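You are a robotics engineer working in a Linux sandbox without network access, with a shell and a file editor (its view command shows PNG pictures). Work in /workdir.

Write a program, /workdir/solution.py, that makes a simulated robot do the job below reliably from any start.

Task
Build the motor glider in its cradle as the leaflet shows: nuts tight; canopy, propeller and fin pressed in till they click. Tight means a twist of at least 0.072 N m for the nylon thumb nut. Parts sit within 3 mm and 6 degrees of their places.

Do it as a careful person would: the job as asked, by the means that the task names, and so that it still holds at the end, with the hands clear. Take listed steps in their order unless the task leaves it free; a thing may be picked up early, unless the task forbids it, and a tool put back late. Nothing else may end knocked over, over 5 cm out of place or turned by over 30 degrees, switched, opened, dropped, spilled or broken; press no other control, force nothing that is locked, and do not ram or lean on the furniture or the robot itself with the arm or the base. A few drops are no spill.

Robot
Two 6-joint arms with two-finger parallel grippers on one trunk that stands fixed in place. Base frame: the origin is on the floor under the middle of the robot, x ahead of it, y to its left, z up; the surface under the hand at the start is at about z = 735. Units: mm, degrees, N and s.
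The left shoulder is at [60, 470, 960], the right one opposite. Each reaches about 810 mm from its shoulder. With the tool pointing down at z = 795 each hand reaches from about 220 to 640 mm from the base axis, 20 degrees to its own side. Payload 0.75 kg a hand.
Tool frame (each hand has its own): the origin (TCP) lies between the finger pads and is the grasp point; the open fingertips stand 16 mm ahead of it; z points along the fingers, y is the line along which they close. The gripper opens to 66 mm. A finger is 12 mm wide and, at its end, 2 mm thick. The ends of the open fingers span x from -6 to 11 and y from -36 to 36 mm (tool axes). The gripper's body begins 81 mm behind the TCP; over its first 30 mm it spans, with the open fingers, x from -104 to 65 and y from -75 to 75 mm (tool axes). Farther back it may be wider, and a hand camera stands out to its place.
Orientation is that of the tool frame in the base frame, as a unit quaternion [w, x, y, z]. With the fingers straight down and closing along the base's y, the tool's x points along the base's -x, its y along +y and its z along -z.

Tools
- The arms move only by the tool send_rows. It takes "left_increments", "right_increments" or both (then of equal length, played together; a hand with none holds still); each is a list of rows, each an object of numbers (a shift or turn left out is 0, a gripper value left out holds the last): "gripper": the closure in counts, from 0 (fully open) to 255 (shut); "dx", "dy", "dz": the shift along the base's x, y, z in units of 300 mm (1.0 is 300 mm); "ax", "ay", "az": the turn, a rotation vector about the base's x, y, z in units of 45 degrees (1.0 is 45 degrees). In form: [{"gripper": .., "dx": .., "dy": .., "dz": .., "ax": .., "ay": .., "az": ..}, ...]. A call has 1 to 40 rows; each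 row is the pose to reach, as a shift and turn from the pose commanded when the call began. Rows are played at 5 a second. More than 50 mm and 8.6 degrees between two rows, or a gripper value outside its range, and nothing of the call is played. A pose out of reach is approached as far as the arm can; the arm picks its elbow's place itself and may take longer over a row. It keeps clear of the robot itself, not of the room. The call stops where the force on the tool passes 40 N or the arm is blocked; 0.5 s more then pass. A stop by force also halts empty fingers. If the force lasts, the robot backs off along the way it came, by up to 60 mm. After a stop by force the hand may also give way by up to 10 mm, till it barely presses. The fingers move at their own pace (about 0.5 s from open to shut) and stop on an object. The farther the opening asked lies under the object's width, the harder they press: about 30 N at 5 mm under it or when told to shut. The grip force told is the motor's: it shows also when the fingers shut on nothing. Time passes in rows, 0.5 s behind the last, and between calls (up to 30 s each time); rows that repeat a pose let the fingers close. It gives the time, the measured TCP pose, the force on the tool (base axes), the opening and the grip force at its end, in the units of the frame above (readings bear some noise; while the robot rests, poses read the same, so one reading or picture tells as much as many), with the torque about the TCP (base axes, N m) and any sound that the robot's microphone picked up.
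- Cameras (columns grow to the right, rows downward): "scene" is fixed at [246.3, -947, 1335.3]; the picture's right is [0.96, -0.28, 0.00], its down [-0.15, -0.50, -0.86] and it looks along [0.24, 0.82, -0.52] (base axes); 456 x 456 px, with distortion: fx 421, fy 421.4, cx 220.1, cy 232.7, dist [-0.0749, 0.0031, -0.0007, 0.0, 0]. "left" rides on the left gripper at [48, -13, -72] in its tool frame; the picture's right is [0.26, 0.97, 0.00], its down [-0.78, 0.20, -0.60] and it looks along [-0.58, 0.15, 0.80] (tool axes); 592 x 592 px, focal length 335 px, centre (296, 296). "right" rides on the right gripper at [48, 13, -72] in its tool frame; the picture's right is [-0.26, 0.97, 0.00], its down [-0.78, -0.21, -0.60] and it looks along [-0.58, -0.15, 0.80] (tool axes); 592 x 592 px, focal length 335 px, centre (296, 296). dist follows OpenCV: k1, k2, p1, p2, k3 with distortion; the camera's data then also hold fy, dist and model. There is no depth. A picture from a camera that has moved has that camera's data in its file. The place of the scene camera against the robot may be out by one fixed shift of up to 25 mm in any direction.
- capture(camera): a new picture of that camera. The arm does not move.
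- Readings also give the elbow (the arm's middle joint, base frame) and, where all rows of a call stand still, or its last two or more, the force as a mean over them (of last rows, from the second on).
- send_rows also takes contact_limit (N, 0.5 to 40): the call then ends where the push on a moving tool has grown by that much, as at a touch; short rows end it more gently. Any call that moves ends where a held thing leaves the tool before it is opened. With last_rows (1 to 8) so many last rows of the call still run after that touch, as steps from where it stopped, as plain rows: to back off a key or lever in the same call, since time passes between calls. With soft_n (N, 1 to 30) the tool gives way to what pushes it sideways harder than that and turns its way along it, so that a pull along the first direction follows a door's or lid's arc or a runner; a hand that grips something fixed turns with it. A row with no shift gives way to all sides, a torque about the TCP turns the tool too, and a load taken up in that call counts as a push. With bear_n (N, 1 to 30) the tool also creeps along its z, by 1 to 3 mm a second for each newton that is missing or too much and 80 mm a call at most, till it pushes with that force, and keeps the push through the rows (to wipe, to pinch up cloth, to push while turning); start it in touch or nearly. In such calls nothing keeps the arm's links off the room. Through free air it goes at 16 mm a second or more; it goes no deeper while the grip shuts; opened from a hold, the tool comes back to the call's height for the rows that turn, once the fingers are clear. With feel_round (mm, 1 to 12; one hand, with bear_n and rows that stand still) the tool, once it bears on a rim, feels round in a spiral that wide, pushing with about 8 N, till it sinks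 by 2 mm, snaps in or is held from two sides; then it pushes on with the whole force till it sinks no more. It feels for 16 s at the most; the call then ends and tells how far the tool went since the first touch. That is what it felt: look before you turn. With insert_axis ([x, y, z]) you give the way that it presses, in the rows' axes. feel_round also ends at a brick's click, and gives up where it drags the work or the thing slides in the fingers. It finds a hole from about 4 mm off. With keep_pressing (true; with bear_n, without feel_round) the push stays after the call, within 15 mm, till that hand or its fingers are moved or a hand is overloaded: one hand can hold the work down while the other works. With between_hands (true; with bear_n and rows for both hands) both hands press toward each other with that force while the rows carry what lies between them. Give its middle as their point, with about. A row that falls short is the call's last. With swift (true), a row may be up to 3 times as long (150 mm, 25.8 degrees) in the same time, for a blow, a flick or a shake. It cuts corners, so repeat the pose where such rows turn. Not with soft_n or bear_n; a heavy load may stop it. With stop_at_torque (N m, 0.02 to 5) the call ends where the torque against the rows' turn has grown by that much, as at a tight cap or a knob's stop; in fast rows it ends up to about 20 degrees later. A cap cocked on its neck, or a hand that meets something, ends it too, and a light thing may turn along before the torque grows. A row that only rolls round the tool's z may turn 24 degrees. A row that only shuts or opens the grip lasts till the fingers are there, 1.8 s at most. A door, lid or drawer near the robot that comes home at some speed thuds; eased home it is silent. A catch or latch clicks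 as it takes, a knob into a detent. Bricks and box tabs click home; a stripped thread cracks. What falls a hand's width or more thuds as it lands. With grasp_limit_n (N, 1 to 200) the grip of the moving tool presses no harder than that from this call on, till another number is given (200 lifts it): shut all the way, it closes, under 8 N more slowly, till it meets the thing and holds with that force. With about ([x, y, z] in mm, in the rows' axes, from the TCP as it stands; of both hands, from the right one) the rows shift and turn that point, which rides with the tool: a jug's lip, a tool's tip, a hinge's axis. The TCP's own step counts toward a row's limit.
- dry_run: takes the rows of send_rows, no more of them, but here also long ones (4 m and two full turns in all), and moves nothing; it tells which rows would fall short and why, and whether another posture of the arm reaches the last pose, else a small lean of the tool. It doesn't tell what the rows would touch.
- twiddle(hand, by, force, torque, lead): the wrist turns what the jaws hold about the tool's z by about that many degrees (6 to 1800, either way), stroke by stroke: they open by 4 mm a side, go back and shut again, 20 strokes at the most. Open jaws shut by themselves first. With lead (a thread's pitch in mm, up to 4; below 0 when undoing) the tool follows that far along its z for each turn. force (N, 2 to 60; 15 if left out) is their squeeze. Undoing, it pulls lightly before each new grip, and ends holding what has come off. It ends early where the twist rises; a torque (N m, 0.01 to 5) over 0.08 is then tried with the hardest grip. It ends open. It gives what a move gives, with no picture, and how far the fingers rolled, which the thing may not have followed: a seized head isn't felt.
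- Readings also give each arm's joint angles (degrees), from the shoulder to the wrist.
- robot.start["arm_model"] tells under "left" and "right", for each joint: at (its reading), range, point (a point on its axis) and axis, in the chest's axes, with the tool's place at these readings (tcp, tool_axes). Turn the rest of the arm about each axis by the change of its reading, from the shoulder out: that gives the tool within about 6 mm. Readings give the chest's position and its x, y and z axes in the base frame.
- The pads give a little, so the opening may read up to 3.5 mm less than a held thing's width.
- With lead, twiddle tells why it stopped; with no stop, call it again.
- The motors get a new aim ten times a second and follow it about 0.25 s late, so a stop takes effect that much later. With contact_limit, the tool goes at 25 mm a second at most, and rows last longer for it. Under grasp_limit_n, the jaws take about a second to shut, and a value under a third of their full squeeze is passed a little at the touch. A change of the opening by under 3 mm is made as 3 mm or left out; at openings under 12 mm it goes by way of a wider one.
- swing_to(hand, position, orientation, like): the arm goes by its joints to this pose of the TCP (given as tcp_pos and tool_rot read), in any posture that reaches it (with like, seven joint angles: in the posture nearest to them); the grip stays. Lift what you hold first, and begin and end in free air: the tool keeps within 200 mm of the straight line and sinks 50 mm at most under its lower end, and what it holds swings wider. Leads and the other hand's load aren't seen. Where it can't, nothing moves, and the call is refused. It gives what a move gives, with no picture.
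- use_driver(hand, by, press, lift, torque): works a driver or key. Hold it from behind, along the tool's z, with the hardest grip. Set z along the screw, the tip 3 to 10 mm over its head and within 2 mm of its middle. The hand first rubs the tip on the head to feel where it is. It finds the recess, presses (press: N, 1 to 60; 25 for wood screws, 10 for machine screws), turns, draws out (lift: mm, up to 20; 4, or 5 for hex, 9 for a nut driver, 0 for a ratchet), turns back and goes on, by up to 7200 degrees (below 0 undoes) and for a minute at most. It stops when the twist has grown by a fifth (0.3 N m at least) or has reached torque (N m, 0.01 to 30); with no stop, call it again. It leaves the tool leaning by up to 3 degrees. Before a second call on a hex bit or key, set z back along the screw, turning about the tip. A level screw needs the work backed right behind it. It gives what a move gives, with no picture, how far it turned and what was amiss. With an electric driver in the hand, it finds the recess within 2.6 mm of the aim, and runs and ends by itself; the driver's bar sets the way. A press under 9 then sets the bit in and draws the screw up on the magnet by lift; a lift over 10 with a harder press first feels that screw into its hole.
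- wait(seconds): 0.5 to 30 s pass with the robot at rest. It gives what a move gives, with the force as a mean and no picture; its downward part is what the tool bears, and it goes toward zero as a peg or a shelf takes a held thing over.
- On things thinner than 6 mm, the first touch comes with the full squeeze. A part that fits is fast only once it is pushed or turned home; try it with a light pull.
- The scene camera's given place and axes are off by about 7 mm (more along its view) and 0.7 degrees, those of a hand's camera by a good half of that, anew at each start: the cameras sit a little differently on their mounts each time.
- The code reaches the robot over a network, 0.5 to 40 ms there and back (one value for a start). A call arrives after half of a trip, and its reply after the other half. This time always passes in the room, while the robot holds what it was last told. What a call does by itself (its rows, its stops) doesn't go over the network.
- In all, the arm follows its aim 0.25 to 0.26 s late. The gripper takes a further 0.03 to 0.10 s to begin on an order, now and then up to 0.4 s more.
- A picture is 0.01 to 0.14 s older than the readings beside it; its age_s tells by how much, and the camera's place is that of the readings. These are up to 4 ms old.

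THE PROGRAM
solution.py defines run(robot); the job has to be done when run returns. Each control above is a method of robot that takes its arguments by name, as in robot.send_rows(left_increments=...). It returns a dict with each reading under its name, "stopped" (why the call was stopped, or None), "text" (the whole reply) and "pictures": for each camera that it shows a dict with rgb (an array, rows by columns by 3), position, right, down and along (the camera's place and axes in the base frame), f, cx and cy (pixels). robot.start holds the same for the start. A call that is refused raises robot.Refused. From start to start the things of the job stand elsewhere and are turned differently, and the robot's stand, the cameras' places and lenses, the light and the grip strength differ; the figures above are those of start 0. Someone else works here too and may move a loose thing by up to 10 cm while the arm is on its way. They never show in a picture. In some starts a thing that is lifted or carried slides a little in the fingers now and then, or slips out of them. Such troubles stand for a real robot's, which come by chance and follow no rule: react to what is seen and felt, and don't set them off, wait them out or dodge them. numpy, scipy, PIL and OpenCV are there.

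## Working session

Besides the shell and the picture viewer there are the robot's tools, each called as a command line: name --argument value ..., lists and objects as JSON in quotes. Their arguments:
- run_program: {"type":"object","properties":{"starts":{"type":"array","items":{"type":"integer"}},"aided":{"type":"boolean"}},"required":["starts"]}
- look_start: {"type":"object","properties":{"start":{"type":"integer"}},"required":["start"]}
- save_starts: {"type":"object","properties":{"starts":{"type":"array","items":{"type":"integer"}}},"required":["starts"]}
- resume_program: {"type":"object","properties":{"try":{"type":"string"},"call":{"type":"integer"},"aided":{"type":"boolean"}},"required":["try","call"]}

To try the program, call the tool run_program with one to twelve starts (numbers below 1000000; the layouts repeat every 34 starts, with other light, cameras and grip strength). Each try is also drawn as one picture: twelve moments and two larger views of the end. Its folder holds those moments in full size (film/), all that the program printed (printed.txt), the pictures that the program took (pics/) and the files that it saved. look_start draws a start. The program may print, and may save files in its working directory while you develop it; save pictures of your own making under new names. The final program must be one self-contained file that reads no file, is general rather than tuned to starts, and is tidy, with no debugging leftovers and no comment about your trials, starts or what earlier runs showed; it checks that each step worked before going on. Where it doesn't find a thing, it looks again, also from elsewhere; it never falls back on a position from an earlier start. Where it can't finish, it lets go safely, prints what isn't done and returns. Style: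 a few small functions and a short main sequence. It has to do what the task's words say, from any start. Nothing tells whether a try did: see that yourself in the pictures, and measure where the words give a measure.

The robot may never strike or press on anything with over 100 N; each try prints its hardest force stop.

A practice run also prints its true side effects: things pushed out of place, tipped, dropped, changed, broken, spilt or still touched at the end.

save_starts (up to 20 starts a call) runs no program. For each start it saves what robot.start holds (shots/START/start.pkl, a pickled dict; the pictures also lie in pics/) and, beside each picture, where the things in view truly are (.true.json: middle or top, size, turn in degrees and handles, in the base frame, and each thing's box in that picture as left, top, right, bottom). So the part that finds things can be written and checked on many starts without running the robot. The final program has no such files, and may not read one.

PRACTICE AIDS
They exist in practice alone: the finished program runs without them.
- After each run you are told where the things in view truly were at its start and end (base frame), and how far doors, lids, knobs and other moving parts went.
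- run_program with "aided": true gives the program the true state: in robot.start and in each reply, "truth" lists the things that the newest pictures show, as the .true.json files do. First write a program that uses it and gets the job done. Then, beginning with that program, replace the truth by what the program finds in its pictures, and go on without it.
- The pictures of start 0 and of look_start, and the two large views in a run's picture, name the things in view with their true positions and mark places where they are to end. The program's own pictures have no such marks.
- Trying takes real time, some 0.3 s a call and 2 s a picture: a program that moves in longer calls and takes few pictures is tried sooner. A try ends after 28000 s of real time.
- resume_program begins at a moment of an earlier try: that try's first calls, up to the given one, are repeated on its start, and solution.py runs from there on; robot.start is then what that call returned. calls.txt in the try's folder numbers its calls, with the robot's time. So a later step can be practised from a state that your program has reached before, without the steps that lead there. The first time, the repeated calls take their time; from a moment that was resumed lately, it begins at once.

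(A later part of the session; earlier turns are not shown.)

```bash
cd /workdir; tail -n 14 src/c_view.py; cat src/e_kit.py src/f_plan.py
```

```text
        straight = np.abs(planes[np.arange(len(axes)), axes]) < 0.12
        pixels, along = pixels[straight], np.eye(3)[axes[straight]]
        for scale in (8, 5, 3, 2, 1, 1, 0.6, 0.6):
            rays, spots = self.rays(pixels), self.on_level(pixels, 0)
            for i, lines in enumerate(GRID):
                spots[:, i] = np.where(along[:, i], spots[:, i], lines[np.abs(spots[:, i, None] - lines).argmin(1)])
            planes = np.cross(spots - self.camera[:3, 3], along)
            gain = self.focal / norm((planes @ self.camera[:3, :3])[:, :2], axis=1) / (rays @ self.camera[:3, 2])
            miss = gain * np.sum(planes * rays, 1)
            slopes = gain[:, None] * np.c_[np.cross(rays, along), np.radians(np.cross(rays, planes))]
            weighted = slopes.T / (1 + (miss / scale) ** 2) ** 2 / 4
            self.camera = moved(self.camera, -np.linalg.solve(weighted @ slopes + inv(doubt) / 4, weighted @ miss + inv(doubt) / 4 @ between(guess, self.camera)))
        agree = np.abs(miss) < 1.2
        return weighted @ slopes + inv(doubt) / 4 if agree.sum() > 80 and agree.mean() > 0.6 else None
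from d_arm import *  #DEV


# ---------------------------------------------------------------- the parts and how to hold them

SKEWS = list(itertools.product((0, -15, 15, -30, 30), (0, -12, 12)))
# Ranges of the logarithms of red to green, of green and of blue to green, each less that of the board's mat.
WHITISH = (0.15, -0.7, -0.45), (0.55, 2, -0.1)
HUES = dict(battery=((0.1, -1.2, -3), (0.72, 2, -0.72)), receiver=((0, -3, -0.4), (0.5, -0.45, 0.04)), servo=((-1, -3, 0.06), (0.25, 0.3, 1)),
            canopy=((-0.2, -3, -0.09), (0.24, -0.55, 0.2)), fin=((0.75, -2, -0.45), (2, 0, 0)), nut=((0.54, -1.2, -1.05), (1.15, 0.3, -0.44)),
            propeller=WHITISH, tailplane=WHITISH, wing=WHITISH)


def askew(tools, swing, tilt):
    """Tool poses swung about the upright and tilted sideways; a loose part lines up with the fingers as they shut."""
    result = pose(turn=swing * Z) @ tools @ moved(pose(), (0, 0, 0, tilt, 0, 0), PINCH)
    result[..., :3, 3] += (tools - result)[..., :3, :] @ np.r_[PINCH, 1]
    return result


def pinches(point, axis, width, leans, cost=0.0):
    """Tool poses in a part's frame that close along an axis on a point, each with the width held and a cost."""
    result = []
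    for lean, across in itertools.product(leans, (axis, -axis)):
        along = rot(lean * axis) @ (X if axis[2] else -Z)
        turn = np.c_[np.cross(across, along), across, along]
        result.append((pose(point - turn @ PINCH, turn), width, cost))
    return result


def box_pinches(size, high):
    result = pinches(high * Z, X, size[0], range(-55, 56, 5)) + pinches(high * Z, Y, size[1], range(-55, 56, 5), 0.3)
    return result + [grip for axis, width in zip((X, Y, Z), size) for grip in pinches(size[2] / 2 * Z, axis, width, range(0, 360, 15), 1)]


def rests(shape):
    """The poses in which a shape lies on a level top at the origin, the upright one first."""
    planes, result = ConvexHull(shape.points).equations, []
    heights = -(planes[:, :3] @ shape.middle + planes[:, 3])
    for down in (-Z, X, -X, Y, -Y, Z):
        best = np.argmin(heights + 1000 * (planes[:, :3] @ down < 0.95))
        axis = np.cross(planes[best, :3], -Z)
        turn = rot(angle(planes[best, :3], -Z) * (unit(axis) if norm(axis) > 1e-6 else Y))
        result.append(pose(heights[best] * Z - turn @ shape.middle, turn))
    return result


class Part:
    """A piece of the kit. Its seat is in the fuselage's frame; it goes in against its way, and over its depth.

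    After that it may have a thread to go down. Twins are the turns that leave it looking the same. Foam gives under the fingers.
    """

    def __init__(self, name, shape, seat, depth, grips, twins=1, home=None, way=Z, thread=0, clicks=False, foam=False, squeeze=200, drops=False):
        self.name, self.shape, self.seat, self.depth, self.way, self.thread, self.clicks = name, shape, pose(seat), depth, way, thread, clicks
        self.grips, self.widths, self.costs = map(np.array, zip(*grips))
        self.twins = np.array([pose(turn=turn * Z) for turn in np.arange(twins) * 360 / twins])
        self.rests, self.cloud = rests(shape), shape.cloud(6)
        self.hue, self.vivid = HUES[name], name in ('battery', 'servo', 'nut')
        self.crown = np.array([0, -5, shape.high[2]])
        self.home, self.foam, self.squeeze, self.drops = home, foam, squeeze, drops
        self.frame, self.source, self.lost_at, self.clicked, self.done = home, home, None, False, False

    def lose(self, place):
        self.frame, self.lost_at = None, place


def kit():
    """The parts in the leaflet's order."""
    leans = range(-55, 56, 5)
    battery, receiver = Shape([Solid(bevelled(16, 44, 20, 1.5), YELLOW)]), Shape([Solid(bevelled(14, 22, 20, 1.5), DARK)])
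    parts = [Part('battery', battery, (0, 136, 54), 10, box_pinches((16, 44, 20), 15), 2),
             Part('receiver', receiver, (0, 96, 54), 10, box_pinches((14, 22, 20), 15), 2)]
    grips = pinches((0, 5, 15), X, 11, range(-55, 11, 5)) + pinches(15 * Z, Y, 22, leans) + box_pinches((11, 22, 20), 15)[92:]
    parts += [Part('servo', servo_shape(), (0, y, 54), 10, grips) for y in (-39, -71)]
    grips = [grip for y, z in ((0, 6), (-18, 6), (16, 6), (-34, 6), (28, 5), (8, 11), (-25, 11))
             for grip in pinches((0, y, z), X, 42, leans, abs(y) / 12 + (z - 6) / 3)]
    parts.append(Part('canopy', canopy_shape(), (0, 123.3, DECK), 16, grips, clicks=True))
    parts.append(Part('propeller', propeller_shape(), (0, 200, 56), 12, pinches((0, 17, -1), X, 26, range(-55, -14, 5)),
                      home=pose((2, 370, 21), 8.5 * Y), way=Y, clicks=True))
    grips = pinches(1.3 * Z, Y, 59.3, range(-15, 16, 5)) + pinches(2.4 * Z, Y, 59.3, range(-15, 16, 5), 1)
    parts.append(Part('tailplane', tailplane_shape(), (0, -176, DECK), 4, grips, home=pose((20, -285, 10)), foam=True, drops=True))
    parts.append(Part('fin', fin_shape(), (0, -176, 53), 16, pinches((0, -3, 32), X, 5, leans), home=pose((100, -385, 0)),
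                      clicks=True, foam=True))
    grips = [grip for lean in range(-10, 31, 5) for grip in pinches((0, -33, 3.4 + abs(lean - 9) / 14), X, 32, [lean])]
    parts.append(Part('wing', WING, (0, 28, 80), 20, grips, home=WING_HOME, foam=True, squeeze=7))
    grips = pinches(7.5 * Z, Y, 15.5, range(-135, 136, 5)) + pinches(6 * Z, Z, 12, range(0, 360, 15), 1)
    return parts + [Part('nut', nut_shape(), (0, y, 89), 7, grips, 24, thread=4) for y in STUDS]
from e_kit import *  #DEV


# ---------------------------------------------------------------- planning

Carry = collections.namedtuple('Carry', 'arm grip start take end last')


def room(things, points, slack=0.0):
    """The least room between some points and the things."""
    return min(shape.distance(apply(inv(frame), points), np.broadcast_to(slack, len(points))) for shape, frame in things)


def assembled(parts):
    """The fuselage with these parts in their seats."""
    shapes = [FUSELAGE] + [part.shape.at(part.seat) for part in parts]
    return Shape([solid for shape in shapes for solid in shape.solids], [mark for shape in shapes for mark in shape.marks])


class Bench:
    """The arms and what is known of the things on the table."""

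    def __init__(self, robot):
        self.robot, self.arms = robot, [Arm(robot, side) for side in ('left', 'right')]
        self.parts, self.glider, self.fuselage, self.board_home, self.upset = kit(), FUSELAGE, FUSELAGE_HOME, None, False

    def board_place(self):
        return np.mean([arm.board[:3, 3] for arm in self.arms], 0)

    def board_distance(self):
        return self.board_place()[0]

    def set_done(self, part, done):
        part.done = done
        self.glider = assembled([part for part in self.parts if part.done])

    def things(self, but=None):
        away = [but] + [arm.load for arm in self.arms]
        lying = [(part.shape, part.frame) for part in self.parts if part not in away and not part.done and part.frame is not None]
        return [(STANDS, pose()), (self.glider, self.fuselage)] + lying

    def obstacles(self, but=None):
        return [(GROUND, pose()), (BEAM, inv(self.arms[0].board))] + self.things(but)

    def landmarks(self):
        """The big things by which the board is known."""
        shapes = [shape.at(frame) for shape, frame in self.things() if shape is self.glider or shape is WING]
        return Shape([solid for shape in shapes for solid in shape.solids], [MAT] + shapes[0].marks[:3])

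    def opening(self, part, frame, hold, width):
        """How far the fingers can open round a part that lies at a frame without touching anything, or None."""
        things, tool = self.obstacles(part), frame @ hold
        for gap in np.minimum(width + np.array([1.5, 22, 14, 7]), 66):
            points, slack = hand_cloud(gap)
            free = all(room([thing], apply(tool, points), slack) > max(gap - width, 5) / 10 for thing in things)
            if gap < width + 2 and not free:
                break
            if gap > width + 2 and free and (part.foam or room([(part.shape, inv(hold))], points) > 2):
                return gap
        return None

    def hold_costs(self, part, frames, way=Z, skew=(0, 0)):
        """How awkward each grip is for each arm with the part at each frame; inf where it is out of reach."""
        tools = askew(np.asarray(frames)[:, None] @ part.grips, *skew)
        leans = np.degrees(np.arccos(np.clip(-tools[..., 2, 2], -1, 1)))
        fair = leans < np.where(tools[..., 2, 0] > 0, 46, 56)
        costs = np.full((len(frames), len(self.arms), len(part.grips)), np.inf, 'f4')
        for index, arm in enumerate(self.arms):
            strains = [strain(arm.joints_at(pose(way * height) @ tools[fair])) for height in (0, part.depth + 8)]
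            costs[:, index][fair] = (leans[fair] / 25) ** 2 + np.maximum(*strains)
        return costs + part.costs + norm(skew) / 3

    def spots(self, part, beyond):
        """Free places for putting a part down, that far from the board's middle line or more, and how crowded each is."""
        half = norm(part.shape.high - part.shape.low) / 2
        places = corners(np.arange(-145, 130, 15), [y for y in range(-420, 421, 30) if abs(y) >= beyond], [0])
        things = self.things(part) + [(assembled(self.parts), self.fuselage)]
        free = np.min([solid.distance(apply(inv(frame), places + lift * Z)) for shape, frame in things for solid in shape.solids
                       for lift in (8, 50, 90)], 0)
        free = np.minimum(np.minimum(free, 70), (BOARD_HALF - np.abs(places[:, :2])).min(1) + 8) - half
        chosen = []
        for index in np.argsort(-free):
            if free[index] > 6 and all(norm(places[index] - places[other]) > 70 for other in chosen):
                chosen.append(index)
        return places[chosen], 25 / (free[chosen] + 10)

    def stops(self, part, rests, beyond=0):
        """Frames in which a part could be put down, and the costs of holding it there."""
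        places, crowded = self.spots(part, beyond)
        frames = np.array([pose(place, turn * Z) @ rest for place in places for turn in range(0, 360, 30) for rest in rests]).reshape(-1, 4, 4)
        return frames, self.hold_costs(part, frames) + np.repeat(crowded, 12 * len(rests))[:, None, None]

    def chain(self, part, takes, goals, stops=None):
        """The cheapest way to one of the goals, with up to two stops: its cost and its first carry, or None.

        Takes are the ways to pick the part up, as (frame, skew) with the costs of each grip; those found blocked are struck out.
        """
        (starts, first), ends = takes, len(goals[0])
        frames, costs = goals if stops is None else map(np.concatenate, zip(goals, stops))
        free = functools.cache(lambda node, grip: self.opening(part, frames[node], part.grips[grip], part.widths[grip]))
        while True:
            onward, stages = np.where(np.arange(len(frames)) < ends, 0, np.inf), []
            for _ in range(3):
                totals = costs + onward[:, None, None]
                stages.append((totals.argmin(0), costs + totals.min(0)))
                onward = np.minimum(onward, stages[-1][1].min((1, 2)) + 4)
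            totals = first + totals.min(0)
            for start, arm, grip in zip(*np.unravel_index(np.argsort(totals, None)[:np.isfinite(totals).sum()], totals.shape)):
                frame, skew = starts[start]
                take = inv(frame) @ askew(frame @ part.grips[grip], *skew)
                if self.opening(part, frame, take, part.widths[grip]):
                    break
                first[start, :, grip] = np.inf
            else:
                return None
            node = stages.pop()[0][arm, grip]
            carry, needs = Carry(self.arms[arm], grip, frame, take, frames[node], node < ends), [(node, grip)]
            while node >= ends:
                targets, finish = stages.pop()
                hold = np.unravel_index(finish[node].argmin(), finish[node].shape)
                needs += [(node, hold[1]), (targets[hold], hold[1])]
                node = targets[hold]
            blocked = [need for need in needs if not free(*need)]
            if not blocked:
                return totals[start, arm, grip], carry
            for node, grip in blocked:
                costs[node, :, grip] = np.inf

    def takes(self, part, skews=SKEWS):
        frames = part.frame @ part.twins
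        return [(frame, skew) for skew in skews for frame in frames], np.concatenate([self.hold_costs(part, frames, Z, skew) for skew in skews])

    def seats(self, part):
        frames = self.fuselage @ part.seat @ part.twins
        return frames, 2 * self.hold_costs(part, frames, part.way)

    def plan(self, part, aside=False):
        """The next carry toward a part's seat or to a place aside, by way of free places where that is much easier, or None."""
        takes, goals = self.takes(part), self.stops(part, part.rests[:1], 270) if aside else self.seats(part)
        best = self.chain(part, takes, goals)
        for rests, fair in ((part.rests[:1], 8), (part.rests[:3], 1000)):
            if best is None or (best[0] > fair and part.home is None):
                best = self.chain(part, takes, goals, self.stops(part, rests))

    def stays_in_reach(self, part):
        """Whether a part will still be easy to take when the parts before it have been built in."""
        glider, self.glider = self.glider, assembled(self.parts[:self.parts.index(part)])
        best = self.chain(part, self.takes(part, SKEWS[:1]), self.seats(part))
        self.glider = glider
        return best is not None and best[0] < 9

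    def route(self, arm, goal, gap):
        """Joint angles that lead to the goal's, over whatever is in the way."""
        points = np.r_[hand_cloud(gap)[0][::4], np.zeros((0, 3)) if arm.load is None else apply(arm.hold, arm.load.cloud)]

        def clearance(joints):
            return room(self.obstacles(), apply(arm.tool_at(joints), points))

        needed = min(20, clearance(arm.joints) - 1, clearance(goal) - 1)
        for lift in (0, 4, 8, 14, 22, 32):
            up = np.array([0, -lift, 0, 0, 0, 0])
            path = [arm.joints + up, goal + up, goal] if lift else [goal]
            over = subdivided([arm.joints + up, goal + up], 15, 6)
            if all(clearance(joints) > (20 if lift else needed) for joints in over):
                break
        return path

    def travel(self, arm, goal, gap=None):
        """Takes a hand to a pose in free air; the other hand makes way first."""
        other = self.arms[arm is self.arms[0]]
        if other.aim is None and min(norm((other.tool - tool)[:2, 3]) for tool in np.linspace(arm.tool, goal, 6)) < 400:
            self.park(other)
        joints = np.clip(arm.joints_at(goal), LOWEST - 4, HIGHEST + 4)
        arm.follow(self.route(arm, joints, arm.gap if gap is None else max(gap, arm.gap)), gap)

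    def park(self, arm):
        if not arm.parked:
            arm.follow(self.route(arm, arm.rest, 66), 66 if arm.load is None else None)
```

```bash
cd /workdir; cat src/g_find.py
```

```text
from f_plan import *  #DEV


# ---------------------------------------------------------------- finding and measuring

CELLS = corners(np.arange(-225, 351, 25), np.arange(-550, 551, 25), [3])
OPEN_HAND = fingers(66)
SQUARES = 49.5 * np.array([0 * X, X, -X, Y, -Y])


def screens(bench, arm, but=None):
    """What may hide a part from an arm's camera."""
    held = [] if arm.load in (None, but) else [(arm.load.shape, arm.tool @ arm.hold)]
    return bench.things(but) + [arm.hand] + held


def looking_at(arm, target, distance, azimuth, elevation):
    """The tool's pose with its camera that far from a target, looking down on it."""
    turn = rot(azimuth * Z) @ rot((elevation + 127) * Y)
    return pose(target - distance * rot(azimuth * Z) @ rot(elevation * Y) @ X - turn @ arm.mount[:3, 3], turn)


def find_bearings(bench, arm, count):
    """Looks at the board from several sides until the arm knows where it stands, and on which of the grid's squares."""
    side, landmarks, votes = np.array([1, 1 if arm.side == 'left' else -1, 1]), bench.landmarks(), []
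    for target, azimuth, elevation, gap in 2 * [((-20, 120, 0), -45, 60, 66), ((0, 300, 0), 15, 70, 30), ((20, 330, 0), -10, 50, 66),
                                                ((-60, 40, 0), -60, 70, 66), ((-80, 250, 0), -25, 75, 66)]:
        bench.travel(arm, looking_at(arm, side * target, 300, side[1] * azimuth, elevation), gap if arm.mount_quality else 66)
        picture = arm.capture()
        arm.find_fingers(picture)
        view = arm.look(picture, landmarks)
        if arm.located:
            votes.append([view.fit(landmarks, pose(shift), spread(1, 1, 0.1, 0.1, 0.1, 0.1), [arm.hand], (4, 2))[2] for shift in SQUARES])
            note('squares', votes[-1])  #DEV
        if len(votes) >= count:
            best, second = np.argsort(np.sum(votes, 0))[:-3:-1]
            if best == 0 and np.sum(votes, 0)[best] > np.sum(votes, 0)[second] + 30:
                return
            if best != 0:
                arm.board_moved(SQUARES[best], 0.1)
                votes = []
    raise Trouble('the board is not found')


def wake(bench):
    """Calibrates both arms on the board, and notes where it stands."""
    for arm in bench.arms:
        picture = bench.robot.start['pictures'][arm.side]
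        arm.find_fingers(picture)
        arm.look(picture, bench.landmarks())
    for arm in bench.arms:
        find_bearings(bench, arm, 3)
    bench.board_home = bench.board_place()


def in_sight(bench, view, tool, points):
    """Which points a hand's camera would see past the fingers, the stands and the glider."""
    pixels, away = view.project(points), norm(points - view.camera[:3, 3], axis=1)
    seen = view.inside(pixels, 35) & (away < 420)
    for shape, frame in bench.things()[:2] + [(OPEN_HAND, tool)]:
        seen[seen] = view.depths(pixels[seen], shape, frame).min(0) > away[seen] - 12
    return seen


def outlooks(bench):
    """Poses from which a hand can look round, each with the cells that its camera has in plain sight."""
    result = []
    for arm, waist, far, lean, roll in itertools.product(bench.arms, range(-60, 61, 15), range(300, 651, 70), (-30, -10, 10), (-60, 0, 60)):
        tool = arm.ends(arm.errors)[0] @ pose(turn=waist * Z) @ pose((far, 0, -20), (180 - lean) * Y) @ pose(turn=roll * Z)
        if -170 < tool[0, 3] < 230 and abs(tool[1, 3]) < 470 and strain(arm.joints_at(tool)) < 2:
            result.append((arm, tool, in_sight(bench, View.planned(tool @ arm.mount), tool, CELLS)))
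    return result


def overhang(points):
    """How far points lie beyond the board's edge."""
    return (np.abs(points[..., :2]) - BOARD_HALF).max(-1)


def propped(part, frame):
    """A part that lies level across the board's edge, tipped over it until it meets the table."""
    middle, points = apply(frame, part.shape.middle), apply(frame, part.shape.points)
    axis = np.argmax(np.abs(middle[:2]) - BOARD_HALF)
    out = np.sign(middle[axis]) * np.eye(3)[axis]
    beyond = (points[points[:, 2] < 3] @ out).max() - BOARD_HALF[axis]
    return moved(frame, np.r_[0, 0, 0, np.degrees(np.arcsin(BOARD_THICKNESS / max(beyond, 19))) * np.cross(Z, out)], BOARD_HALF[axis] * out)


def ways_to_lie(bench, part, view, pixel):
    """Groups of frames in which a part could rest behind a pixel: on the board, the table, their edge or something else."""
    away = min(view.depths(pixel[None], *thing).min() for thing in bench.things(part)[1:])
    tops = [(view.camera[:3, 3] + away * view.rays(pixel[None])[0])[2]] if away < np.inf else []
    for level, rest in itertools.product([0, -BOARD_THICKNESS / 2, -BOARD_THICKNESS] + tops, part.rests):
        middle = view.on_level(pixel, level + apply(rest, part.shape.middle)[2])[0]
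        frames = [pose((*middle[:2], level), turn * Z) @ rest for turn in range(0, 360, 15)]
        inmost = [overhang(apply(frame, part.shape.points)).min() for frame in frames]
        if level == -BOARD_THICKNESS:
            yield [frame for frame, reach in zip(frames, inmost) if reach > -6]
        elif level == -BOARD_THICKNESS / 2:
            frames = [propped(part, pose(-level * Z) @ frame) for frame, reach in zip(frames, inmost) if reach < 0 and overhang(middle) > -4]
            yield [frame for frame in frames if apply(frame, part.shape.points)[:, 2].min() < 1 - BOARD_THICKNESS]
        elif overhang(middle) < 5:
            yield frames


def play(part, frame):
    """How far a resting part may be from where it is thought to be."""
    flat = min(angle(frame[2, :3], rest[2, :3]) for rest in part.rests) < 2 and apply(frame, part.shape.points)[:, 2].min() < 1.5
    return spread(4, 4, 0.2, 0.3, 0.3, 8) if flat and frame is not part.home else spread(4, 4, 1, 3, 3, 8)


def likelihood(part, frame):
    """A bonus for standing upright, or for having toppled away from the board."""
    middle = apply(frame, part.shape.middle)
    outward = unit(np.sign(middle[:2]) * np.maximum(np.abs(middle[:2]) - BOARD_HALF + 30, 0))
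    return 0.04 * frame[2, 2] + 0.03 * frame[:2, 2] @ outward + 0.1 * (frame[2, 2] > 0.999 and overhang(middle) < -20)


def sightings(bench, arm, view, part):
    """The patches of a view that have a part's colour and about its size, each with where it lies."""
    logs, body, others = np.log(view.rgb + 8) - arm.mat_colour, part.shape.solids[0], screens(bench, arm, part)
    hidden, sides, pulled = view.cover(others), np.ptp(body.points, axis=0), bench.board_home[0] - bench.board_distance()
    built_in = [(other.shape, bench.fuselage @ other.seat) for other in bench.parts if other.done]
    blocked = view.cover([thing for thing in others + built_in if thing[0].solids[0].tint not in (None, PALE)]) if part.vivid else hidden
    for hull in view.patches(logs @ np.array(body.tint, 'f4'), blocked, 17 if part.name == 'servo' else 3):
        patch = Patch(hull, hidden)
        spot, colour = view.on_level(patch.centre, 8)[0], np.median(logs[tuple((np.argwhere(patch.mask) + patch.corner[::-1]).T)], 0)
        colour[::2] -= colour[1]
        area = patch.mask.sum() * (apply(inv(view.camera), spot)[2] / view.focal) ** 2 / sides.prod()
        on_table = overhang(spot) < 12 or (-185 < spot[0] - pulled < 310 and abs(spot[1]) < 600)
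        if on_table and 0.25 / sides.max() < area < 3 * norm(1 / sides) and np.all((colour > part.hue[0]) & (colour < part.hue[1])):
            yield patch, spot


def recognise(bench, arm, view, part, patch, earlier=()):
    """How well a patch is explained by a part, in this view and earlier ones; the best frame for it; and whether that is certain."""
    body, others, found = part.shape.solids[0], screens(bench, arm, part), [(0, None, False)]

    def aligned(frame):
        for _ in range(2):
            overlap, _, off = patch.match(view.project(apply(frame, body.points)))
            frame = pose(np.subtract(*view.on_level(patch.centre - [off, 0 * off], apply(frame, body.middle)[2]))) @ frame
        return overlap + likelihood(part, frame), frame

    tries = [entry for frames in ways_to_lie(bench, part, view, patch.centre)
             for entry in sorted(map(aligned, frames), key=lambda entry: -entry[0])[:4 // len(part.twins) or 1]]
    for _, guess in [entry for entry in sorted(tries, key=lambda entry: -entry[0])[:20] if entry[0] > 0.6]:
        middle = apply(guess, part.shape.middle)
        frame, _, agree, expected = view.fit(part.shape, guess, play(part, guess), others, (6, 3, 2), middle)
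        overlap, shown, _ = patch.match(view.project(apply(frame, body.points)))
        if overlap > 0.6 and agree > max(9, 0.4 * expected) and room(bench.obstacles(part), apply(frame, part.cloud)) > -4:
            checks = [other.fit(part.shape, frame, spread(0.4, 0.4, 0.1, 0.1, 0.1, 0.5), bench.things(part) + [other.hand], (3, 2), middle)[2:]
                      for other in earlier if other.inside(other.project(middle), 0) and angle(middle - other.camera[:3, 3], middle - view.camera[:3, 3]) > 10]
            agreed, checked = np.sum([(0, 0)] + checks, 0)
            share, near = (agree + agreed) / (expected + checked + 5), norm(middle - view.camera[:3, 3]) < 150 + 2 * body.radius
            sure = shown > 0.75 and overlap > 0.65 and (agree > 0.7 * expected and near or share > 0.65 and agreed > 15)
            note('try', part.name, middle, frame[2, :3], overlap, shown, agree, expected, agreed, checked)  #DEV
            found.append((0.5 * overlap + share + likelihood(part, frame), frame, sure))
    return max(found, key=lambda entry: entry[0])


def spot_parts(bench, arm, view, earlier):
    """Looks in a view for the parts whose places are not known, the bigger ones first; gives the hints that want a closer look."""
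    hints, passed = [], set()
    for part in sorted(bench.parts, key=lambda part: -np.prod(part.shape.high - part.shape.low)):
        if part.frame is not None or part.name in passed or (part.home is not None and measure(bench, arm, view, part, part.home)):
            continue
        found = [(*recognise(bench, arm, view, part, patch, earlier), spot) for patch, spot in sightings(bench, arm, view, part)]
        hints += [(score, part, spot) for score, _, _, spot in found]
        _, part.frame, _, _ = max((entry for entry in found if entry[2]), key=lambda entry: entry[0], default=4 * [None])
        [note('spotted' if frame is not None and frame is part.frame else 'hint', part.name, score, apply(frame, part.shape.middle), frame[2, :3]) for score, frame, _, _ in found if score]  #DEV
        if part.frame is None:
            passed.add(part.name)
    return hints


def vantage(bench, part, spot, earlier):
    """An arm and a pose for a close look at a spot, from another side than the earlier views."""
    radius, choices = part.shape.solids[0].radius, []
    around = np.r_[ring(min(radius, 50) + 6, *spot, 8), 4 * [spot]]
    for arm, azimuth, elevation, more in itertools.product(bench.arms, range(-120, 121, 30), (45, 58, 72, 86, 100), (0, 50, 110)):
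        tool = looking_at(arm, spot, 135 + 2 * min(radius, 80) + more, azimuth, elevation)
        fresh = min([25] + [angle(spot - view.camera[:3, 3], spot - apply(tool, arm.mount[:3, 3])) for view in earlier])
        choices.append((strain(arm.joints_at(tool)) + more / 25 + abs(elevation - 58) / 20 - fresh / 8, arm, tool))
    rated = []
    for cost, arm, tool in sorted(choices, key=lambda choice: choice[0])[:40]:
        if cost < np.inf and room(bench.obstacles(), apply(tool, hand_cloud(66)[0])) > 20 and apply(tool, PINCH)[2] > 50:
            view = View.planned(tool @ arm.mount)
            rated.append((cost + 0.7 * np.sum(~in_sight(bench, view, tool, around)), arm, tool))
    return min(rated, key=lambda choice: choice[0])[1:] if rated else None


def search(bench, wanted):
    """Looks round until these parts are found, first near where they were last, and takes a close look at whatever may be one."""
    hope, wanted = np.where(overhang(CELLS) < 40, 1.0, 0.2), [part for part in wanted if part.frame is None]
    if not wanted:
        return
    for part in wanted:
        if part.lost_at is not None:
            hope += 20 * (norm((CELLS - part.lost_at)[:, :2], axis=1) < 120)
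    choices, views, hints, tried, surveys = outlooks(bench), [], [], [], 0
    while any(part.frame is None for part in wanted):
        if len(views) == 36:
            raise Trouble(f"not found: {', '.join(part.name for part in wanted if part.frame is None)}")
        missing, lying = [part.name for part in wanted if part.frame is None], bench.things()[2:]
        rated = [(score - 0.6 * sum(name == part.name and norm(spot - old) < 30 for name, old in tried), part, spot)
                 for score, part, spot in hints if part.name in missing and (not lying or room(lying, spot[None]) > 3)]
        score, part, spot = max(rated, key=lambda hint: hint[0], default=(-1, None, None))
        if score > max(1.55 - 0.3 * surveys, 0.72):
            tried.append((part.name, spot))
            place = vantage(bench, part, spot, views)
        else:
            hinted = sum(norm(CELLS - spot, axis=1) < 30 for _, _, spot in rated) > 0
            arm, tool, seen = choices.pop(np.argmax([hope * (1 + 5 * hinted) @ seen for _, _, seen in choices]))
            place, hope, surveys = (arm, tool), hope * np.where(seen, 0.1, 1), surveys + 1
        if place:
            bench.travel(*place, 66)
            views.append(place[0].look())
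            hints += spot_parts(bench, place[0], views[-1], views[:-1])


def measure(bench, arm, view, part, guess):
    """Refines where a resting part is from a guess; tells whether it is there."""
    middle, others = apply(guess, part.shape.middle), screens(bench, arm, part)
    fits = [view.fit(part.shape, guess, play(part, guess), others, (12, 6, 3, 2), middle)]
    if quality(fits[0]) < 0.75:
        turns = [turn * (guess[:3, 1] if part.home is not None else Z) for turn in range(-16, 17, 4)]
        start = view.seek(part.shape, [moved(guess, np.r_[0, 0, 0, turn], middle) for turn in turns], corners(*2 * [np.arange(-12, 13, 1.5)], [0]))
        fits.append(view.fit(part.shape, start, play(part, guess), others, (6, 3, 2), middle))
    frame, _, agree, expected = max(fits, key=quality)
    note('measure', part.name, [fit[2:] for fit in fits], between(guess, frame, middle))  #DEV
    if agree > max(15, 0.6 * expected):
        part.frame = frame
        return True
    return False


def squashed(arm):
    """The shape of the held part; foam is narrower in the grip."""
    if not arm.load.foam:
        return arm.load.shape
    return arm.load.shape.at(np.diag([*(1 + (min((arm.gap + 1) / arm.width, 1) - 1) * arm.hold[1, :3].round() ** 2), 1]))


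def measure_load(bench, arm, view, doubt, turns=((0, 0, 0),)):
    """Refines how a part sits in the fingers, in which it may have made one of some turns; searches farther where it has slipped."""
    tool, part, shape = arm.tool, arm.load, squashed(arm)
    pinch, others = apply(tool, PINCH), screens(bench, arm, part)
    guesses = [tool @ moved(arm.hold, np.r_[0, 0, 0, turn], PINCH) for turn in turns]
    fits = [max((view.fit(shape, guess, turned(doubt, tool), others, (10, 5, 3, 2), pinch) for guess in guesses), key=quality)]
    arm.hold = inv(tool) @ (guesses[0] if len(turns) == 1 else fits[0][0])
    if quality(fits[0]) < 0.75:
        frames = [tool @ moved(arm.hold, np.r_[0, 0, 0, turn * Y], PINCH) for turn in range(-24, 25, 4)]
        start = view.seek(shape, frames, corners(np.arange(-9, 10, 1.5), [0], np.arange(-6, 10, 1.5)) @ tool[:3, :3].T)
        fits.append(view.fit(shape, start, turned(spread(2, 1, 2, 2, 4, 2), tool), others, (8, 5, 3, 2), pinch))
    frame, _, agree, expected = fits[-1] if quality(fits[-1]) > max(0.6, quality(fits[0]) + 0.15) else fits[0]
    note('load', part.name, [fit[2:] for fit in fits], between(arm.hold, inv(tool) @ frame, PINCH))  #DEV
    if agree > max(12, 0.45 * expected):
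        arm.hold = inv(tool) @ frame


def measure_glider(bench, arm, view, point, slid, sunk):
    """Refines where the glider lies; it has a little play in its cradle and gives under a push."""
    others = [thing for thing in screens(bench, arm) if thing[0] is not bench.glider]
    guess = moved(FUSELAGE_HOME, bench.fuselage[1, 3] * Y)
    doubt = spread(0.7, slid, sunk, sunk / 4, 0.7, 0.2)
    fits = [view.fit(bench.glider, guess, doubt, others, (10, 5, 3, 2), point)]
    if quality(fits[0]) < 0.65:
        frames = [moved(FUSELAGE_HOME, (0, 0, 0, 0, 0, turn)) for turn in (0, -1.5, 1.5)]
        start = view.seek(bench.glider, frames, corners(np.arange(-3, 3.1), np.arange(-4, 20), np.arange(-2, 2.1)))
        fits.append(view.fit(bench.glider, start, doubt + spread(1, 1, 1, 0.3, 1, 0.5), others, (6, 3, 2), point))
    frame, _, agree, expected = fits[-1] if quality(fits[-1]) > quality(fits[0]) + 0.15 else fits[0]
    note('glider', [fit[2:] for fit in fits], between(FUSELAGE_HOME, frame, point))  #DEV
    if agree > max(20, 0.5 * expected):
        bench.fuselage = frame


def measure_seated(bench, arm, part):
    """Measures a part that has been let go at its seat; tells whether it is seen there."""
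    view, middle = arm.look(), apply(part.frame, part.shape.middle)
    measure_glider(bench, arm, view, middle, 1.5, 0.3)
    seat, others = bench.fuselage @ part.seat, screens(bench, arm, part)
    guesses = [part.frame] + [pose(height * part.way) @ seat for height in (0, part.depth / 2, part.depth)]
    snug = view.fit(part.shape, seat, spread(0.5, 0.5, 0.4, 1, 1, 1), others, (10, 5, 3, 2), middle)
    loose = max((view.fit(part.shape, guess, spread(2, 2, 2, 5, 5, 5), others, (12, 6, 3, 2), middle) for guess in guesses), key=quality)
    frame, _, agree, expected = loose if quality(loose) > quality(snug) + 0.08 else snug
    note('seated', part.name, snug[2:], loose[2:], between(seat, frame, middle))  #DEV
    if agree > max(12, 0.55 * expected):
        part.frame = frame
        return True
    return False


def inspect(bench, part, arm=None):
    """Finds out how a part lies at its seat, from where the arm is or else from other sides."""
    spot, views = apply(part.frame, part.shape.middle), []
    if arm and measure_seated(bench, arm, part):
        return
    for attempt in range(2):
        if place := vantage(bench, part, spot, views):
            bench.travel(*place, 66)
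            if measure_seated(bench, place[0], part):
                return
            views.append(View.planned(place[1] @ place[0].mount))
    part.lose(spot)
    raise Trouble(f'the {part.name} is not seen in its seat')


def misfit(bench, part):
    """How far a part is out of its seat, beside it and turned from it."""
    if part.frame is None:
        return np.full(3, np.inf)
    seat = bench.fuselage @ part.seat
    miss = min((between(seat, part.frame @ twin, apply(seat, part.shape.middle)) for twin in part.twins), key=lambda miss: norm(miss[3:]))
    out = miss[:3] @ part.way
    return np.array([out, norm(miss[:3] - out * part.way), norm(miss[3:5] if len(part.twins) > 2 else miss[3:])])


def entered(bench, part):
    """Whether a part is at least part way in its seat."""
    return np.all(misfit(bench, part) < (part.thread + max(part.depth - 3, 2), 2.5, 8 + 2 * part.thread))


def is_home(bench, part):
    return part.clicked if part.clicks else np.all(misfit(bench, part) < (1.5, 2.2, 5))
```

```bash
cd /workdir; cat src/h_job.py
```

```text
from g_find import *  #DEV


# ---------------------------------------------------------------- taking and putting down

def rehearse(arm, goal, straight, way=Z):
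    """Practises an approach short of its end, until the hand arrives on the mark."""
    for attempt in range(4):
        arm.close_in(goal, straight, way)
        miss = arm.miss(goal, apply(goal, PINCH))
        note('rehearsed', miss)  #DEV
        if norm(miss[:3]) < 2.5:
            break


def arrive(arm, goal, straight, way=Z):
    """Comes to a pose, again if the hand ends off the mark."""
    for attempt in range(6):
        arm.close_in(goal, straight, way)
        miss = arm.miss(goal, apply(goal, PINCH))
        note('arrived', miss, arm.force)  #DEV
        if norm(miss[:3]) < 1.6 + 0.4 * attempt:
            return
    raise Trouble('the hand does not get there')


def pick(bench, arm, part, grip, hold):
    """Takes a part off the table with the tool at a pose in the part's frame; it ends in the grip of that number."""
    width = part.widths[grip]
    pinch, points = apply(part.frame @ hold, PINCH), apply(part.frame, part.cloud)
    rise = points[norm((points - pinch)[:, :2], axis=1) < 45, 2].max() - pinch[2] + 6
    bench.travel(arm, pose((rise + 10) * Z) @ part.frame @ hold @ pose(-25 * Z), bench.opening(part, part.frame, hold, width))
    for rehearsed in (False, True):
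        if not measure(bench, arm, arm.look(), part, part.frame):
            part.lose(pinch)
            raise Trouble(f'the {part.name} is not where it was')
        if norm(apply(part.frame @ hold, PINCH) - pinch) > 6 and not bench.opening(part, part.frame, hold, width):
            raise Trouble(f'the {part.name} needs another grip')
        if not rehearsed:
            rehearse(arm, pose((rise + 2) * Z) @ part.frame @ hold, rise)
    arrive(arm, part.frame @ hold, rise)
    arm.grip(0, part.squeeze)
    arm.step([np.zeros(6)] * 2)
    arm.load, arm.hold, arm.width = part, inv(arm.tool) @ part.frame, width
    part.source = part.frame if pinch[2] < 45 else part.source
    note('gripped', arm.gap, arm.squeeze, width, between(hold, inv(arm.hold))[:3], arm.force)  #DEV
    if not arm.holds():
        raise Trouble(f'the {part.name} was missed')
    arm.hold[1, 3] -= apply(arm.hold @ hold, PINCH)[1]
    skew = rotvec(inv(part.grips[grip]) @ hold)
    measure_load(bench, arm, arm.look(), spread(2, 1, 1, 2, 1, 3), np.linspace(skew, 0 * skew, 1 + round(norm(skew) / 6)))
    arm.glide(pose((part.depth + 15) * Z) @ arm.tool)


def release(bench, arm):
    """Opens the fingers and draws them clear."""
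    part = arm.load
    part.frame, arm.load = arm.tool @ arm.hold, None
    arm.grip(bench.opening(part, part.frame, inv(arm.hold), arm.width) or arm.width + 7)
    arm.glide(pose(35 * Z) @ arm.tool)


def look_at_load(bench, arm, doubt):
    view = arm.look()
    if not arm.holds():
        raise Trouble(f'the {arm.load.name} has slipped out')
    measure_load(bench, arm, view, doubt)
    return view


def put_down(bench, arm, frame):
    """Sets the held part down on the board."""
    bench.travel(arm, pose(40 * Z) @ frame @ inv(arm.hold))
    look_at_load(bench, arm, spread(0.7, 0.3, 0.7, 0.3, 1, 0.3))
    goal = frame @ inv(arm.hold)
    rehearse(arm, pose(12 * Z) @ goal, 12)
    arm.close_in(pose(-Z) @ goal, 12)
    arm.push(goal, -Z, frame[:3, 3], 2)
    arm.relax()
    part = arm.load
    release(bench, arm)
    part.frame = moved(frame, (part.frame - frame)[:3, 3] * (1, 1, 0))


# ---------------------------------------------------------------- seating

def seat_at(bench, part, height):
    return bench.fuselage @ pose(part.way * (part.thread + height)) @ part.seat


def holding(bench, arm, height):
    """The tool's pose with the held part that far out of its seat."""
    return seat_at(bench, arm.load, height) @ inv(arm.hold)


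def offset(bench, arm):
    """How far the held part is out of its seat, and how far beside it."""
    shift = between(seat_at(bench, arm.load, 0), arm.tool @ arm.hold)[:3]
    return shift @ arm.load.way, shift - shift @ arm.load.way * arm.load.way


def check_load(bench, arm, slid, sunk):
    """Measures the held part and the glider from where the hand is."""
    view = look_at_load(bench, arm, spread(0.7, 0.3, 0.7, 0.5, 2, 0.3))
    measure_glider(bench, arm, view, seat_at(bench, arm.load, arm.load.depth)[:3, 3], slid, sunk)
    note('offset', *offset(bench, arm), rotvec(arm.tool @ arm.hold @ inv(seat_at(bench, arm.load, 0))))  #DEV


def peephole(bench, arm):
    """A pose near the seat in which the held part hides little of it."""
    part, mouth, choices = arm.load, seat_at(bench, arm.load, arm.load.depth)[:3, 3], []
    for shift in ((0, 0, 25), (-30, 0, 25), (30, 0, 25), (0, -45, 30), (0, 45, 30), (0, 70, 25), (-65, 0, 25), (65, 0, 25)):
        tool = pose(shift) @ holding(bench, arm, part.depth + 5)
        view = View.planned(tool @ arm.mount)
        points, tangents, _ = view.samples(bench.glider, bench.fuselage, [(part.shape, tool @ arm.hold), (fingers(arm.gap), tool)])
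        weights = 1 / (1 + (norm(apply(bench.fuselage, points) - mouth, axis=1) / 60) ** 2)
        free = room(bench.obstacles(), apply(tool @ arm.hold, part.cloud)) > 10
        choices.append((min(*(weights @ tangents[:, :2] ** 2), 12) - norm(shift) / 15 + 100 * free - min(strain(arm.joints_at(tool)), 50), tool))
    return max(choices, key=lambda choice: choice[0])[1]


def hover(bench, arm):
    """Measures the seat, and brings the held part in front of it."""
    part = arm.load
    bench.travel(arm, peephole(bench, arm))
    check_load(bench, arm, 3, 0.3)
    tool = holding(bench, arm, 0)
    if room(bench.obstacles(), apply(tool, hand_cloud(arm.gap)[0])) < -2 or strain(arm.joints_at(tool), 6) == np.inf:
        raise Trouble(f'the {part.name} sits badly in the fingers')
    rehearse(arm, holding(bench, arm, part.depth + 7), 12, part.way)
    check_load(bench, arm, 0.3, 0.3)


def enter(bench, arm):
    """Offers the held part to its seat a few times; tells whether it went in instead of meeting the rim."""
    part, allowance = arm.load, np.zeros(3)
    height = part.depth - 7
    for attempt in range(6):
        arm.close_in(pose(allowance) @ holding(bench, arm, height), 12 - allowance @ part.way, part.way)
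        out, aside = offset(bench, arm)
        note('peck', out - height, aside, arm.force)  #DEV
        allowance = 0.4 * aside + (out - height) * part.way
        if out < height + 3 or attempt == 2:
            check_load(bench, arm, 1, 2)
            if offset(bench, arm)[0] < height + 3.5:
                return True
    return False


def poise(bench, arm):
    """Brings the held part exactly over its seat, to drop in when it is let go; tells whether it is there."""
    part, allowance = arm.load, np.zeros(3)
    for attempt in range(14):
        arm.close_in(pose(allowance) @ holding(bench, arm, part.depth + 0.5), 8)
        out, aside = offset(bench, arm)
        note('poise', out, aside, arm.force)  #DEV
        allowance = 0.4 * aside
        if norm(aside) < 0.5 + attempt / 25 and out < part.depth + 2:
            return True
    return False


def press(bench, arm):
    """Pushes the held part home, lightly or harder and harder until it clicks; tells whether it got there."""
    part, allowance = arm.load, np.zeros(3)
    for force in np.arange(3, 11 if part.name == 'canopy' else 27, 2.5) if part.clicks else [2]:
        arm.push(pose(allowance) @ holding(bench, arm, 0), -force * part.way, seat_at(bench, part, 0)[:3, 3], 2)
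        out, aside = offset(bench, arm)
        allowance -= 0.7 * aside
        note('push', force, out, aside, arm.force)  #DEV
        if part.clicked or norm(aside) > 5:
            break
    arm.relax()
    return part.clicked or (part.way @ Z and out < 2.5)


def fingertip(point, lean, azimuth=0):
    """The pose of the shut fingers at a point, leaning away from the robot."""
    turn = rot(azimuth * Z) @ rot((180 - lean) * Y)
    return pose(point - turn @ PINCH, turn)


def touch(bench, arm, tool):
    """Brings the shut fingers down to a pose."""
    bench.travel(arm, pose(40 * Z) @ tool, 0)
    arm.look()
    rehearse(arm, pose(15 * Z) @ tool, 10)
    arm.close_in(tool, 15)


def handiest(bench, point):
    """The arm that comes down on a point most upright, and its pose there."""
    choices = []
    for arm, lean, skew in itertools.product(bench.arms, range(0, 36, 2), (0, -25, 25)):
        tool = fingertip(point, lean, arm.joints_at(fingertip(point, 0))[0] + skew)
        choices.append((lean + abs(skew) / 5 + 2 * strain(arm.joints_at(pose(20 * Z) @ tool)), arm, tool))
    return min(choices, key=lambda choice: choice[0])[1:]


def tamp(bench, part):
    """Presses on top of a part that lies in its seat, until it clicks if it is one that does; gives the arm."""
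    crown = apply(seat_at(bench, part, 0), part.crown)
    arm, tool = handiest(bench, crown)
    touch(bench, arm, pose(Z) @ tool)
    for force in np.arange(5, 27, 3) if part.clicks else [4]:
        arm.push(tool, -force * Z, crown, 2)
        part.clicked |= arm.clicked
        note('tamp', force, arm.miss(tool, crown)[:3], arm.force)  #DEV
        if arm.clicked or norm(arm.miss(tool, crown)[:2]) > 6:
            break
    withdraw(arm)
    arm.grip(66)
    return arm


def withdraw(arm):
    arm.relax()
    arm.glide(pose(40 * Z) @ arm.tool)


# ---------------------------------------------------------------- the board

HANDY, NEAREST, LONGEST_PULL = 430, 385, 150
MIDDLE_POST = [((-13, 0, 38), 20, 40)]
END_HOLDERS = [((-10, 379, 3), 20, 10), ((-13, 145, 38), 20, 40)], [((-25, -285, 3), 32, 10), ((96, -385, 3), 30, 20)]


def take_hold(bench, arm, handles):
    """Grips the first free one of some fixtures of the board, each a point with a width and a lean; tells whether it has."""
    for point, width, lean in handles:
        tool, (cloud, slack) = fingertip(np.array(point), lean), hand_cloud(width + 20)
        way = -tool[:3, 2]
        if room(bench.obstacles()[1:], apply(tool, cloud), slack) > 1:
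            bench.travel(arm, pose(50 * way + 15 * Z) @ tool, width + 20)
            arm.look()
            rehearse(arm, pose(25 * way) @ tool, 12, way)
            arrive(arm, tool, 25, way)
            arm.grip(0)
            note('handle', arm.side, arm.gap, arm.miss(tool, point))  #DEV
            if abs(arm.gap - width) < 4:
                return True
            arm.glide(pose(45 * way) @ arm.tool, width + 20)
    return False


def haul(bench, arms, stroke, force):
    """Slides the board with the hands that hold it, each giving that force along x, and finds it again."""
    starts, rows = [arm.tool for arm in arms], {}
    shares = (1 - np.cos(np.pi * np.clip(np.arange(-4, 36) / 28, 0, 1))) / 2
    efforts = np.interp(np.arange(40), (-1, 4, 32, 37), (0, force, force, 0))
    for arm, start in zip(arms, starts):
        path = [pose(share * stroke) @ start for share in shares]
        aims = [arm.pushing(tool, effort * X, apply(tool, PINCH)) for tool, effort in zip(path, efforts)]
        rows[arm.side + '_increments'] = as_rows([between(tool_for(arm.joints), tool_for(aim)) for aim in aims])
    reply = bench.robot.send_rows(**rows)
    for arm in arms:
        arm.read(reply)
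    shift = np.mean([(arm.tool - start)[:3, 3] for arm, start in zip(arms, starts)], 0) * (1, 1, 0)
    note('stroke', [between(start, arm.tool) for arm, start in zip(arms, starts)], arms[0].force)  #DEV
    for arm in bench.arms:
        arm.board_moved(shift)
    for arm in arms:
        arm.grip(arm.gap + 20)
        arm.glide(pose(-45 * arm.tool[:3, 2] + 10 * Z) @ arm.tool)
    for part in bench.parts:
        if part.frame is not None and apply(part.frame, part.cloud)[:, 2].min() < -3:
            part.lose(part.frame[:3, 3] - shift)
    for arm in bench.arms:
        find_bearings(bench, arm, 1)
    note('board', [arm.board[:3, 3] for arm in bench.arms], [heading(arm.board) for arm in bench.arms])  #DEV


def draw_board(bench, distance):
    """Draws the board nearer by the cradle's middle post; tells whether it has come."""
    arm, before = max(bench.arms, key=lambda arm: arm.joints_at(fingertip(MIDDLE_POST[0][0], 40))[2]), bench.board_distance()
    for attempt in range(3):
        if bench.board_distance() > distance + 16 + 18 * (distance == HANDY) and take_hold(bench, arm, MIDDLE_POST):
            haul(bench, [arm], (distance - bench.board_distance()) * (X - 0.1 * np.sign(arm.shoulder[1]) * Y), -11)
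    return bench.board_distance() < before - 8


def return_board(bench):
    """Pushes the board back to where it stood, by the holders near its ends."""
    for attempt in range(3):
        stroke = (bench.board_home - bench.board_place()) * (1, 1, 0)
        if norm(stroke) < 20:
            return
        for arm in bench.arms:
            bench.park(arm)
        arms = [arm for arm, handles in zip(bench.arms, END_HOLDERS) if take_hold(bench, arm, handles)]
        if arms:
            haul(bench, arms, stroke, 12 * unit(stroke)[0] / len(arms))
    raise Trouble('the board is not back in its place')


def hold_board(bench, arm):
    """Presses the board down with the shut fingers, so that it stays put under a push from the side."""
    cloud, slack = hand_cloud(0)
    tools = [fingertip(point, lean) for point in corners(np.arange(-30, 91, 15), np.arange(-390, -239, 15), [0]) for lean in (0, 10, 20)]
    for tool in sorted(tools, key=lambda tool: strain(arm.joints_at(tool)) + 5 * tool[2, 2]):
        if room(bench.things(), apply(tool, cloud), slack) > 15:
            touch(bench, arm, tool)
            arm.push(tool, -25 * Z, apply(tool, PINCH))
            return


# ---------------------------------------------------------------- the nuts

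def roll(arm, turns, gaps):
    """Opens the fingers and rolls the wrist through some angles, with a gap for each; gives the reason of a stop."""
    turns = np.r_[np.linspace(arm.joints[5], turns[0], 4), turns] - arm.joints[5]
    return arm.rows(np.outer(turns, np.r_[0, 0, 0, tool_for(arm.joints)[:3, 2]]), 4 * [22] + gaps)


def straddle(bench, nut, height):
    """Brings the open fingertips of the handier arm down round a nut on its stud; gives that arm."""
    arm, tool = handiest(bench, seat_at(bench, nut, height)[:3, 3])
    tool = inv(bench.fuselage) @ tool @ pose(1.2 * X)
    bench.travel(arm, pose(30 * Z) @ bench.fuselage @ tool, 24)
    inspect(bench, nut, arm)
    if not entered(bench, nut):
        raise Trouble('the nut is not on its stud')
    rehearse(arm, pose(14 * Z) @ bench.fuselage @ tool, 12)
    arrive(arm, bench.fuselage @ tool, 14)
    return arm


def unstraddle(arm, middle):
    roll(arm, [middle], [24])
    arm.glide(pose(35 * Z) @ arm.tool)


def resists(arm, middle):
    """Twists the nut firmly, and tells whether it holds out against that."""
    roll(arm, 2 * [middle - 20], 2 * [10.5])
    stopped = arm.rows(np.outer(np.arange(5, 41, 5), np.r_[0, 0, 0, tool_for(arm.joints)[:3, 2]]), 10.5, stop_at_torque=0.09)
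    note('twist', stopped, arm.joints[5] - middle, -arm.moment @ tool_for(arm.joints)[:3, 2], arm.gap, arm.squeeze)  #DEV
    return 'torque' in stopped and 12.5 < arm.gap < 19


def run_down(bench, nut):
    """Spins a nut down its stud with light strokes of the wrist; tells whether it has come to a stop."""
    arm, stalled, stroke = straddle(bench, nut, 5), False, np.linspace(-34, 34, 4)
    middle, batches = arm.joints[5], misfit(bench, nut)[0] / 0.5
    for batch in range(int(max(batches, 0)) + 6):
        if batch > batches - 1 and (stalled := resists(arm, middle)):
            break
        stopped = roll(arm, middle + np.tile(np.r_[-stroke, stroke], 5)[4:], (5 * (4 * [22] + 4 * [13]))[4:])
        note('strokes', arm.gap, arm.squeeze, apply(arm.tool, PINCH), arm.force)  #DEV
        if not 13.5 < arm.gap < 23 or (stopped and 'left the tool' not in stopped):
            break
    unstraddle(arm, middle)
    return stalled


def tighten(bench, nut):
    """Runs a nut down until it stops, and makes sure with a fresh grip that it is tight and lies on the wing."""
    for attempt in range(4):
        if run_down(bench, nut):
            arm = straddle(bench, nut, 0)
            middle = arm.joints[5]
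            tight = resists(arm, middle)
            unstraddle(arm, middle)
            inspect(bench, nut, arm)
            if tight and is_home(bench, nut):
                return
    raise Trouble('the nut does not get tight')
```

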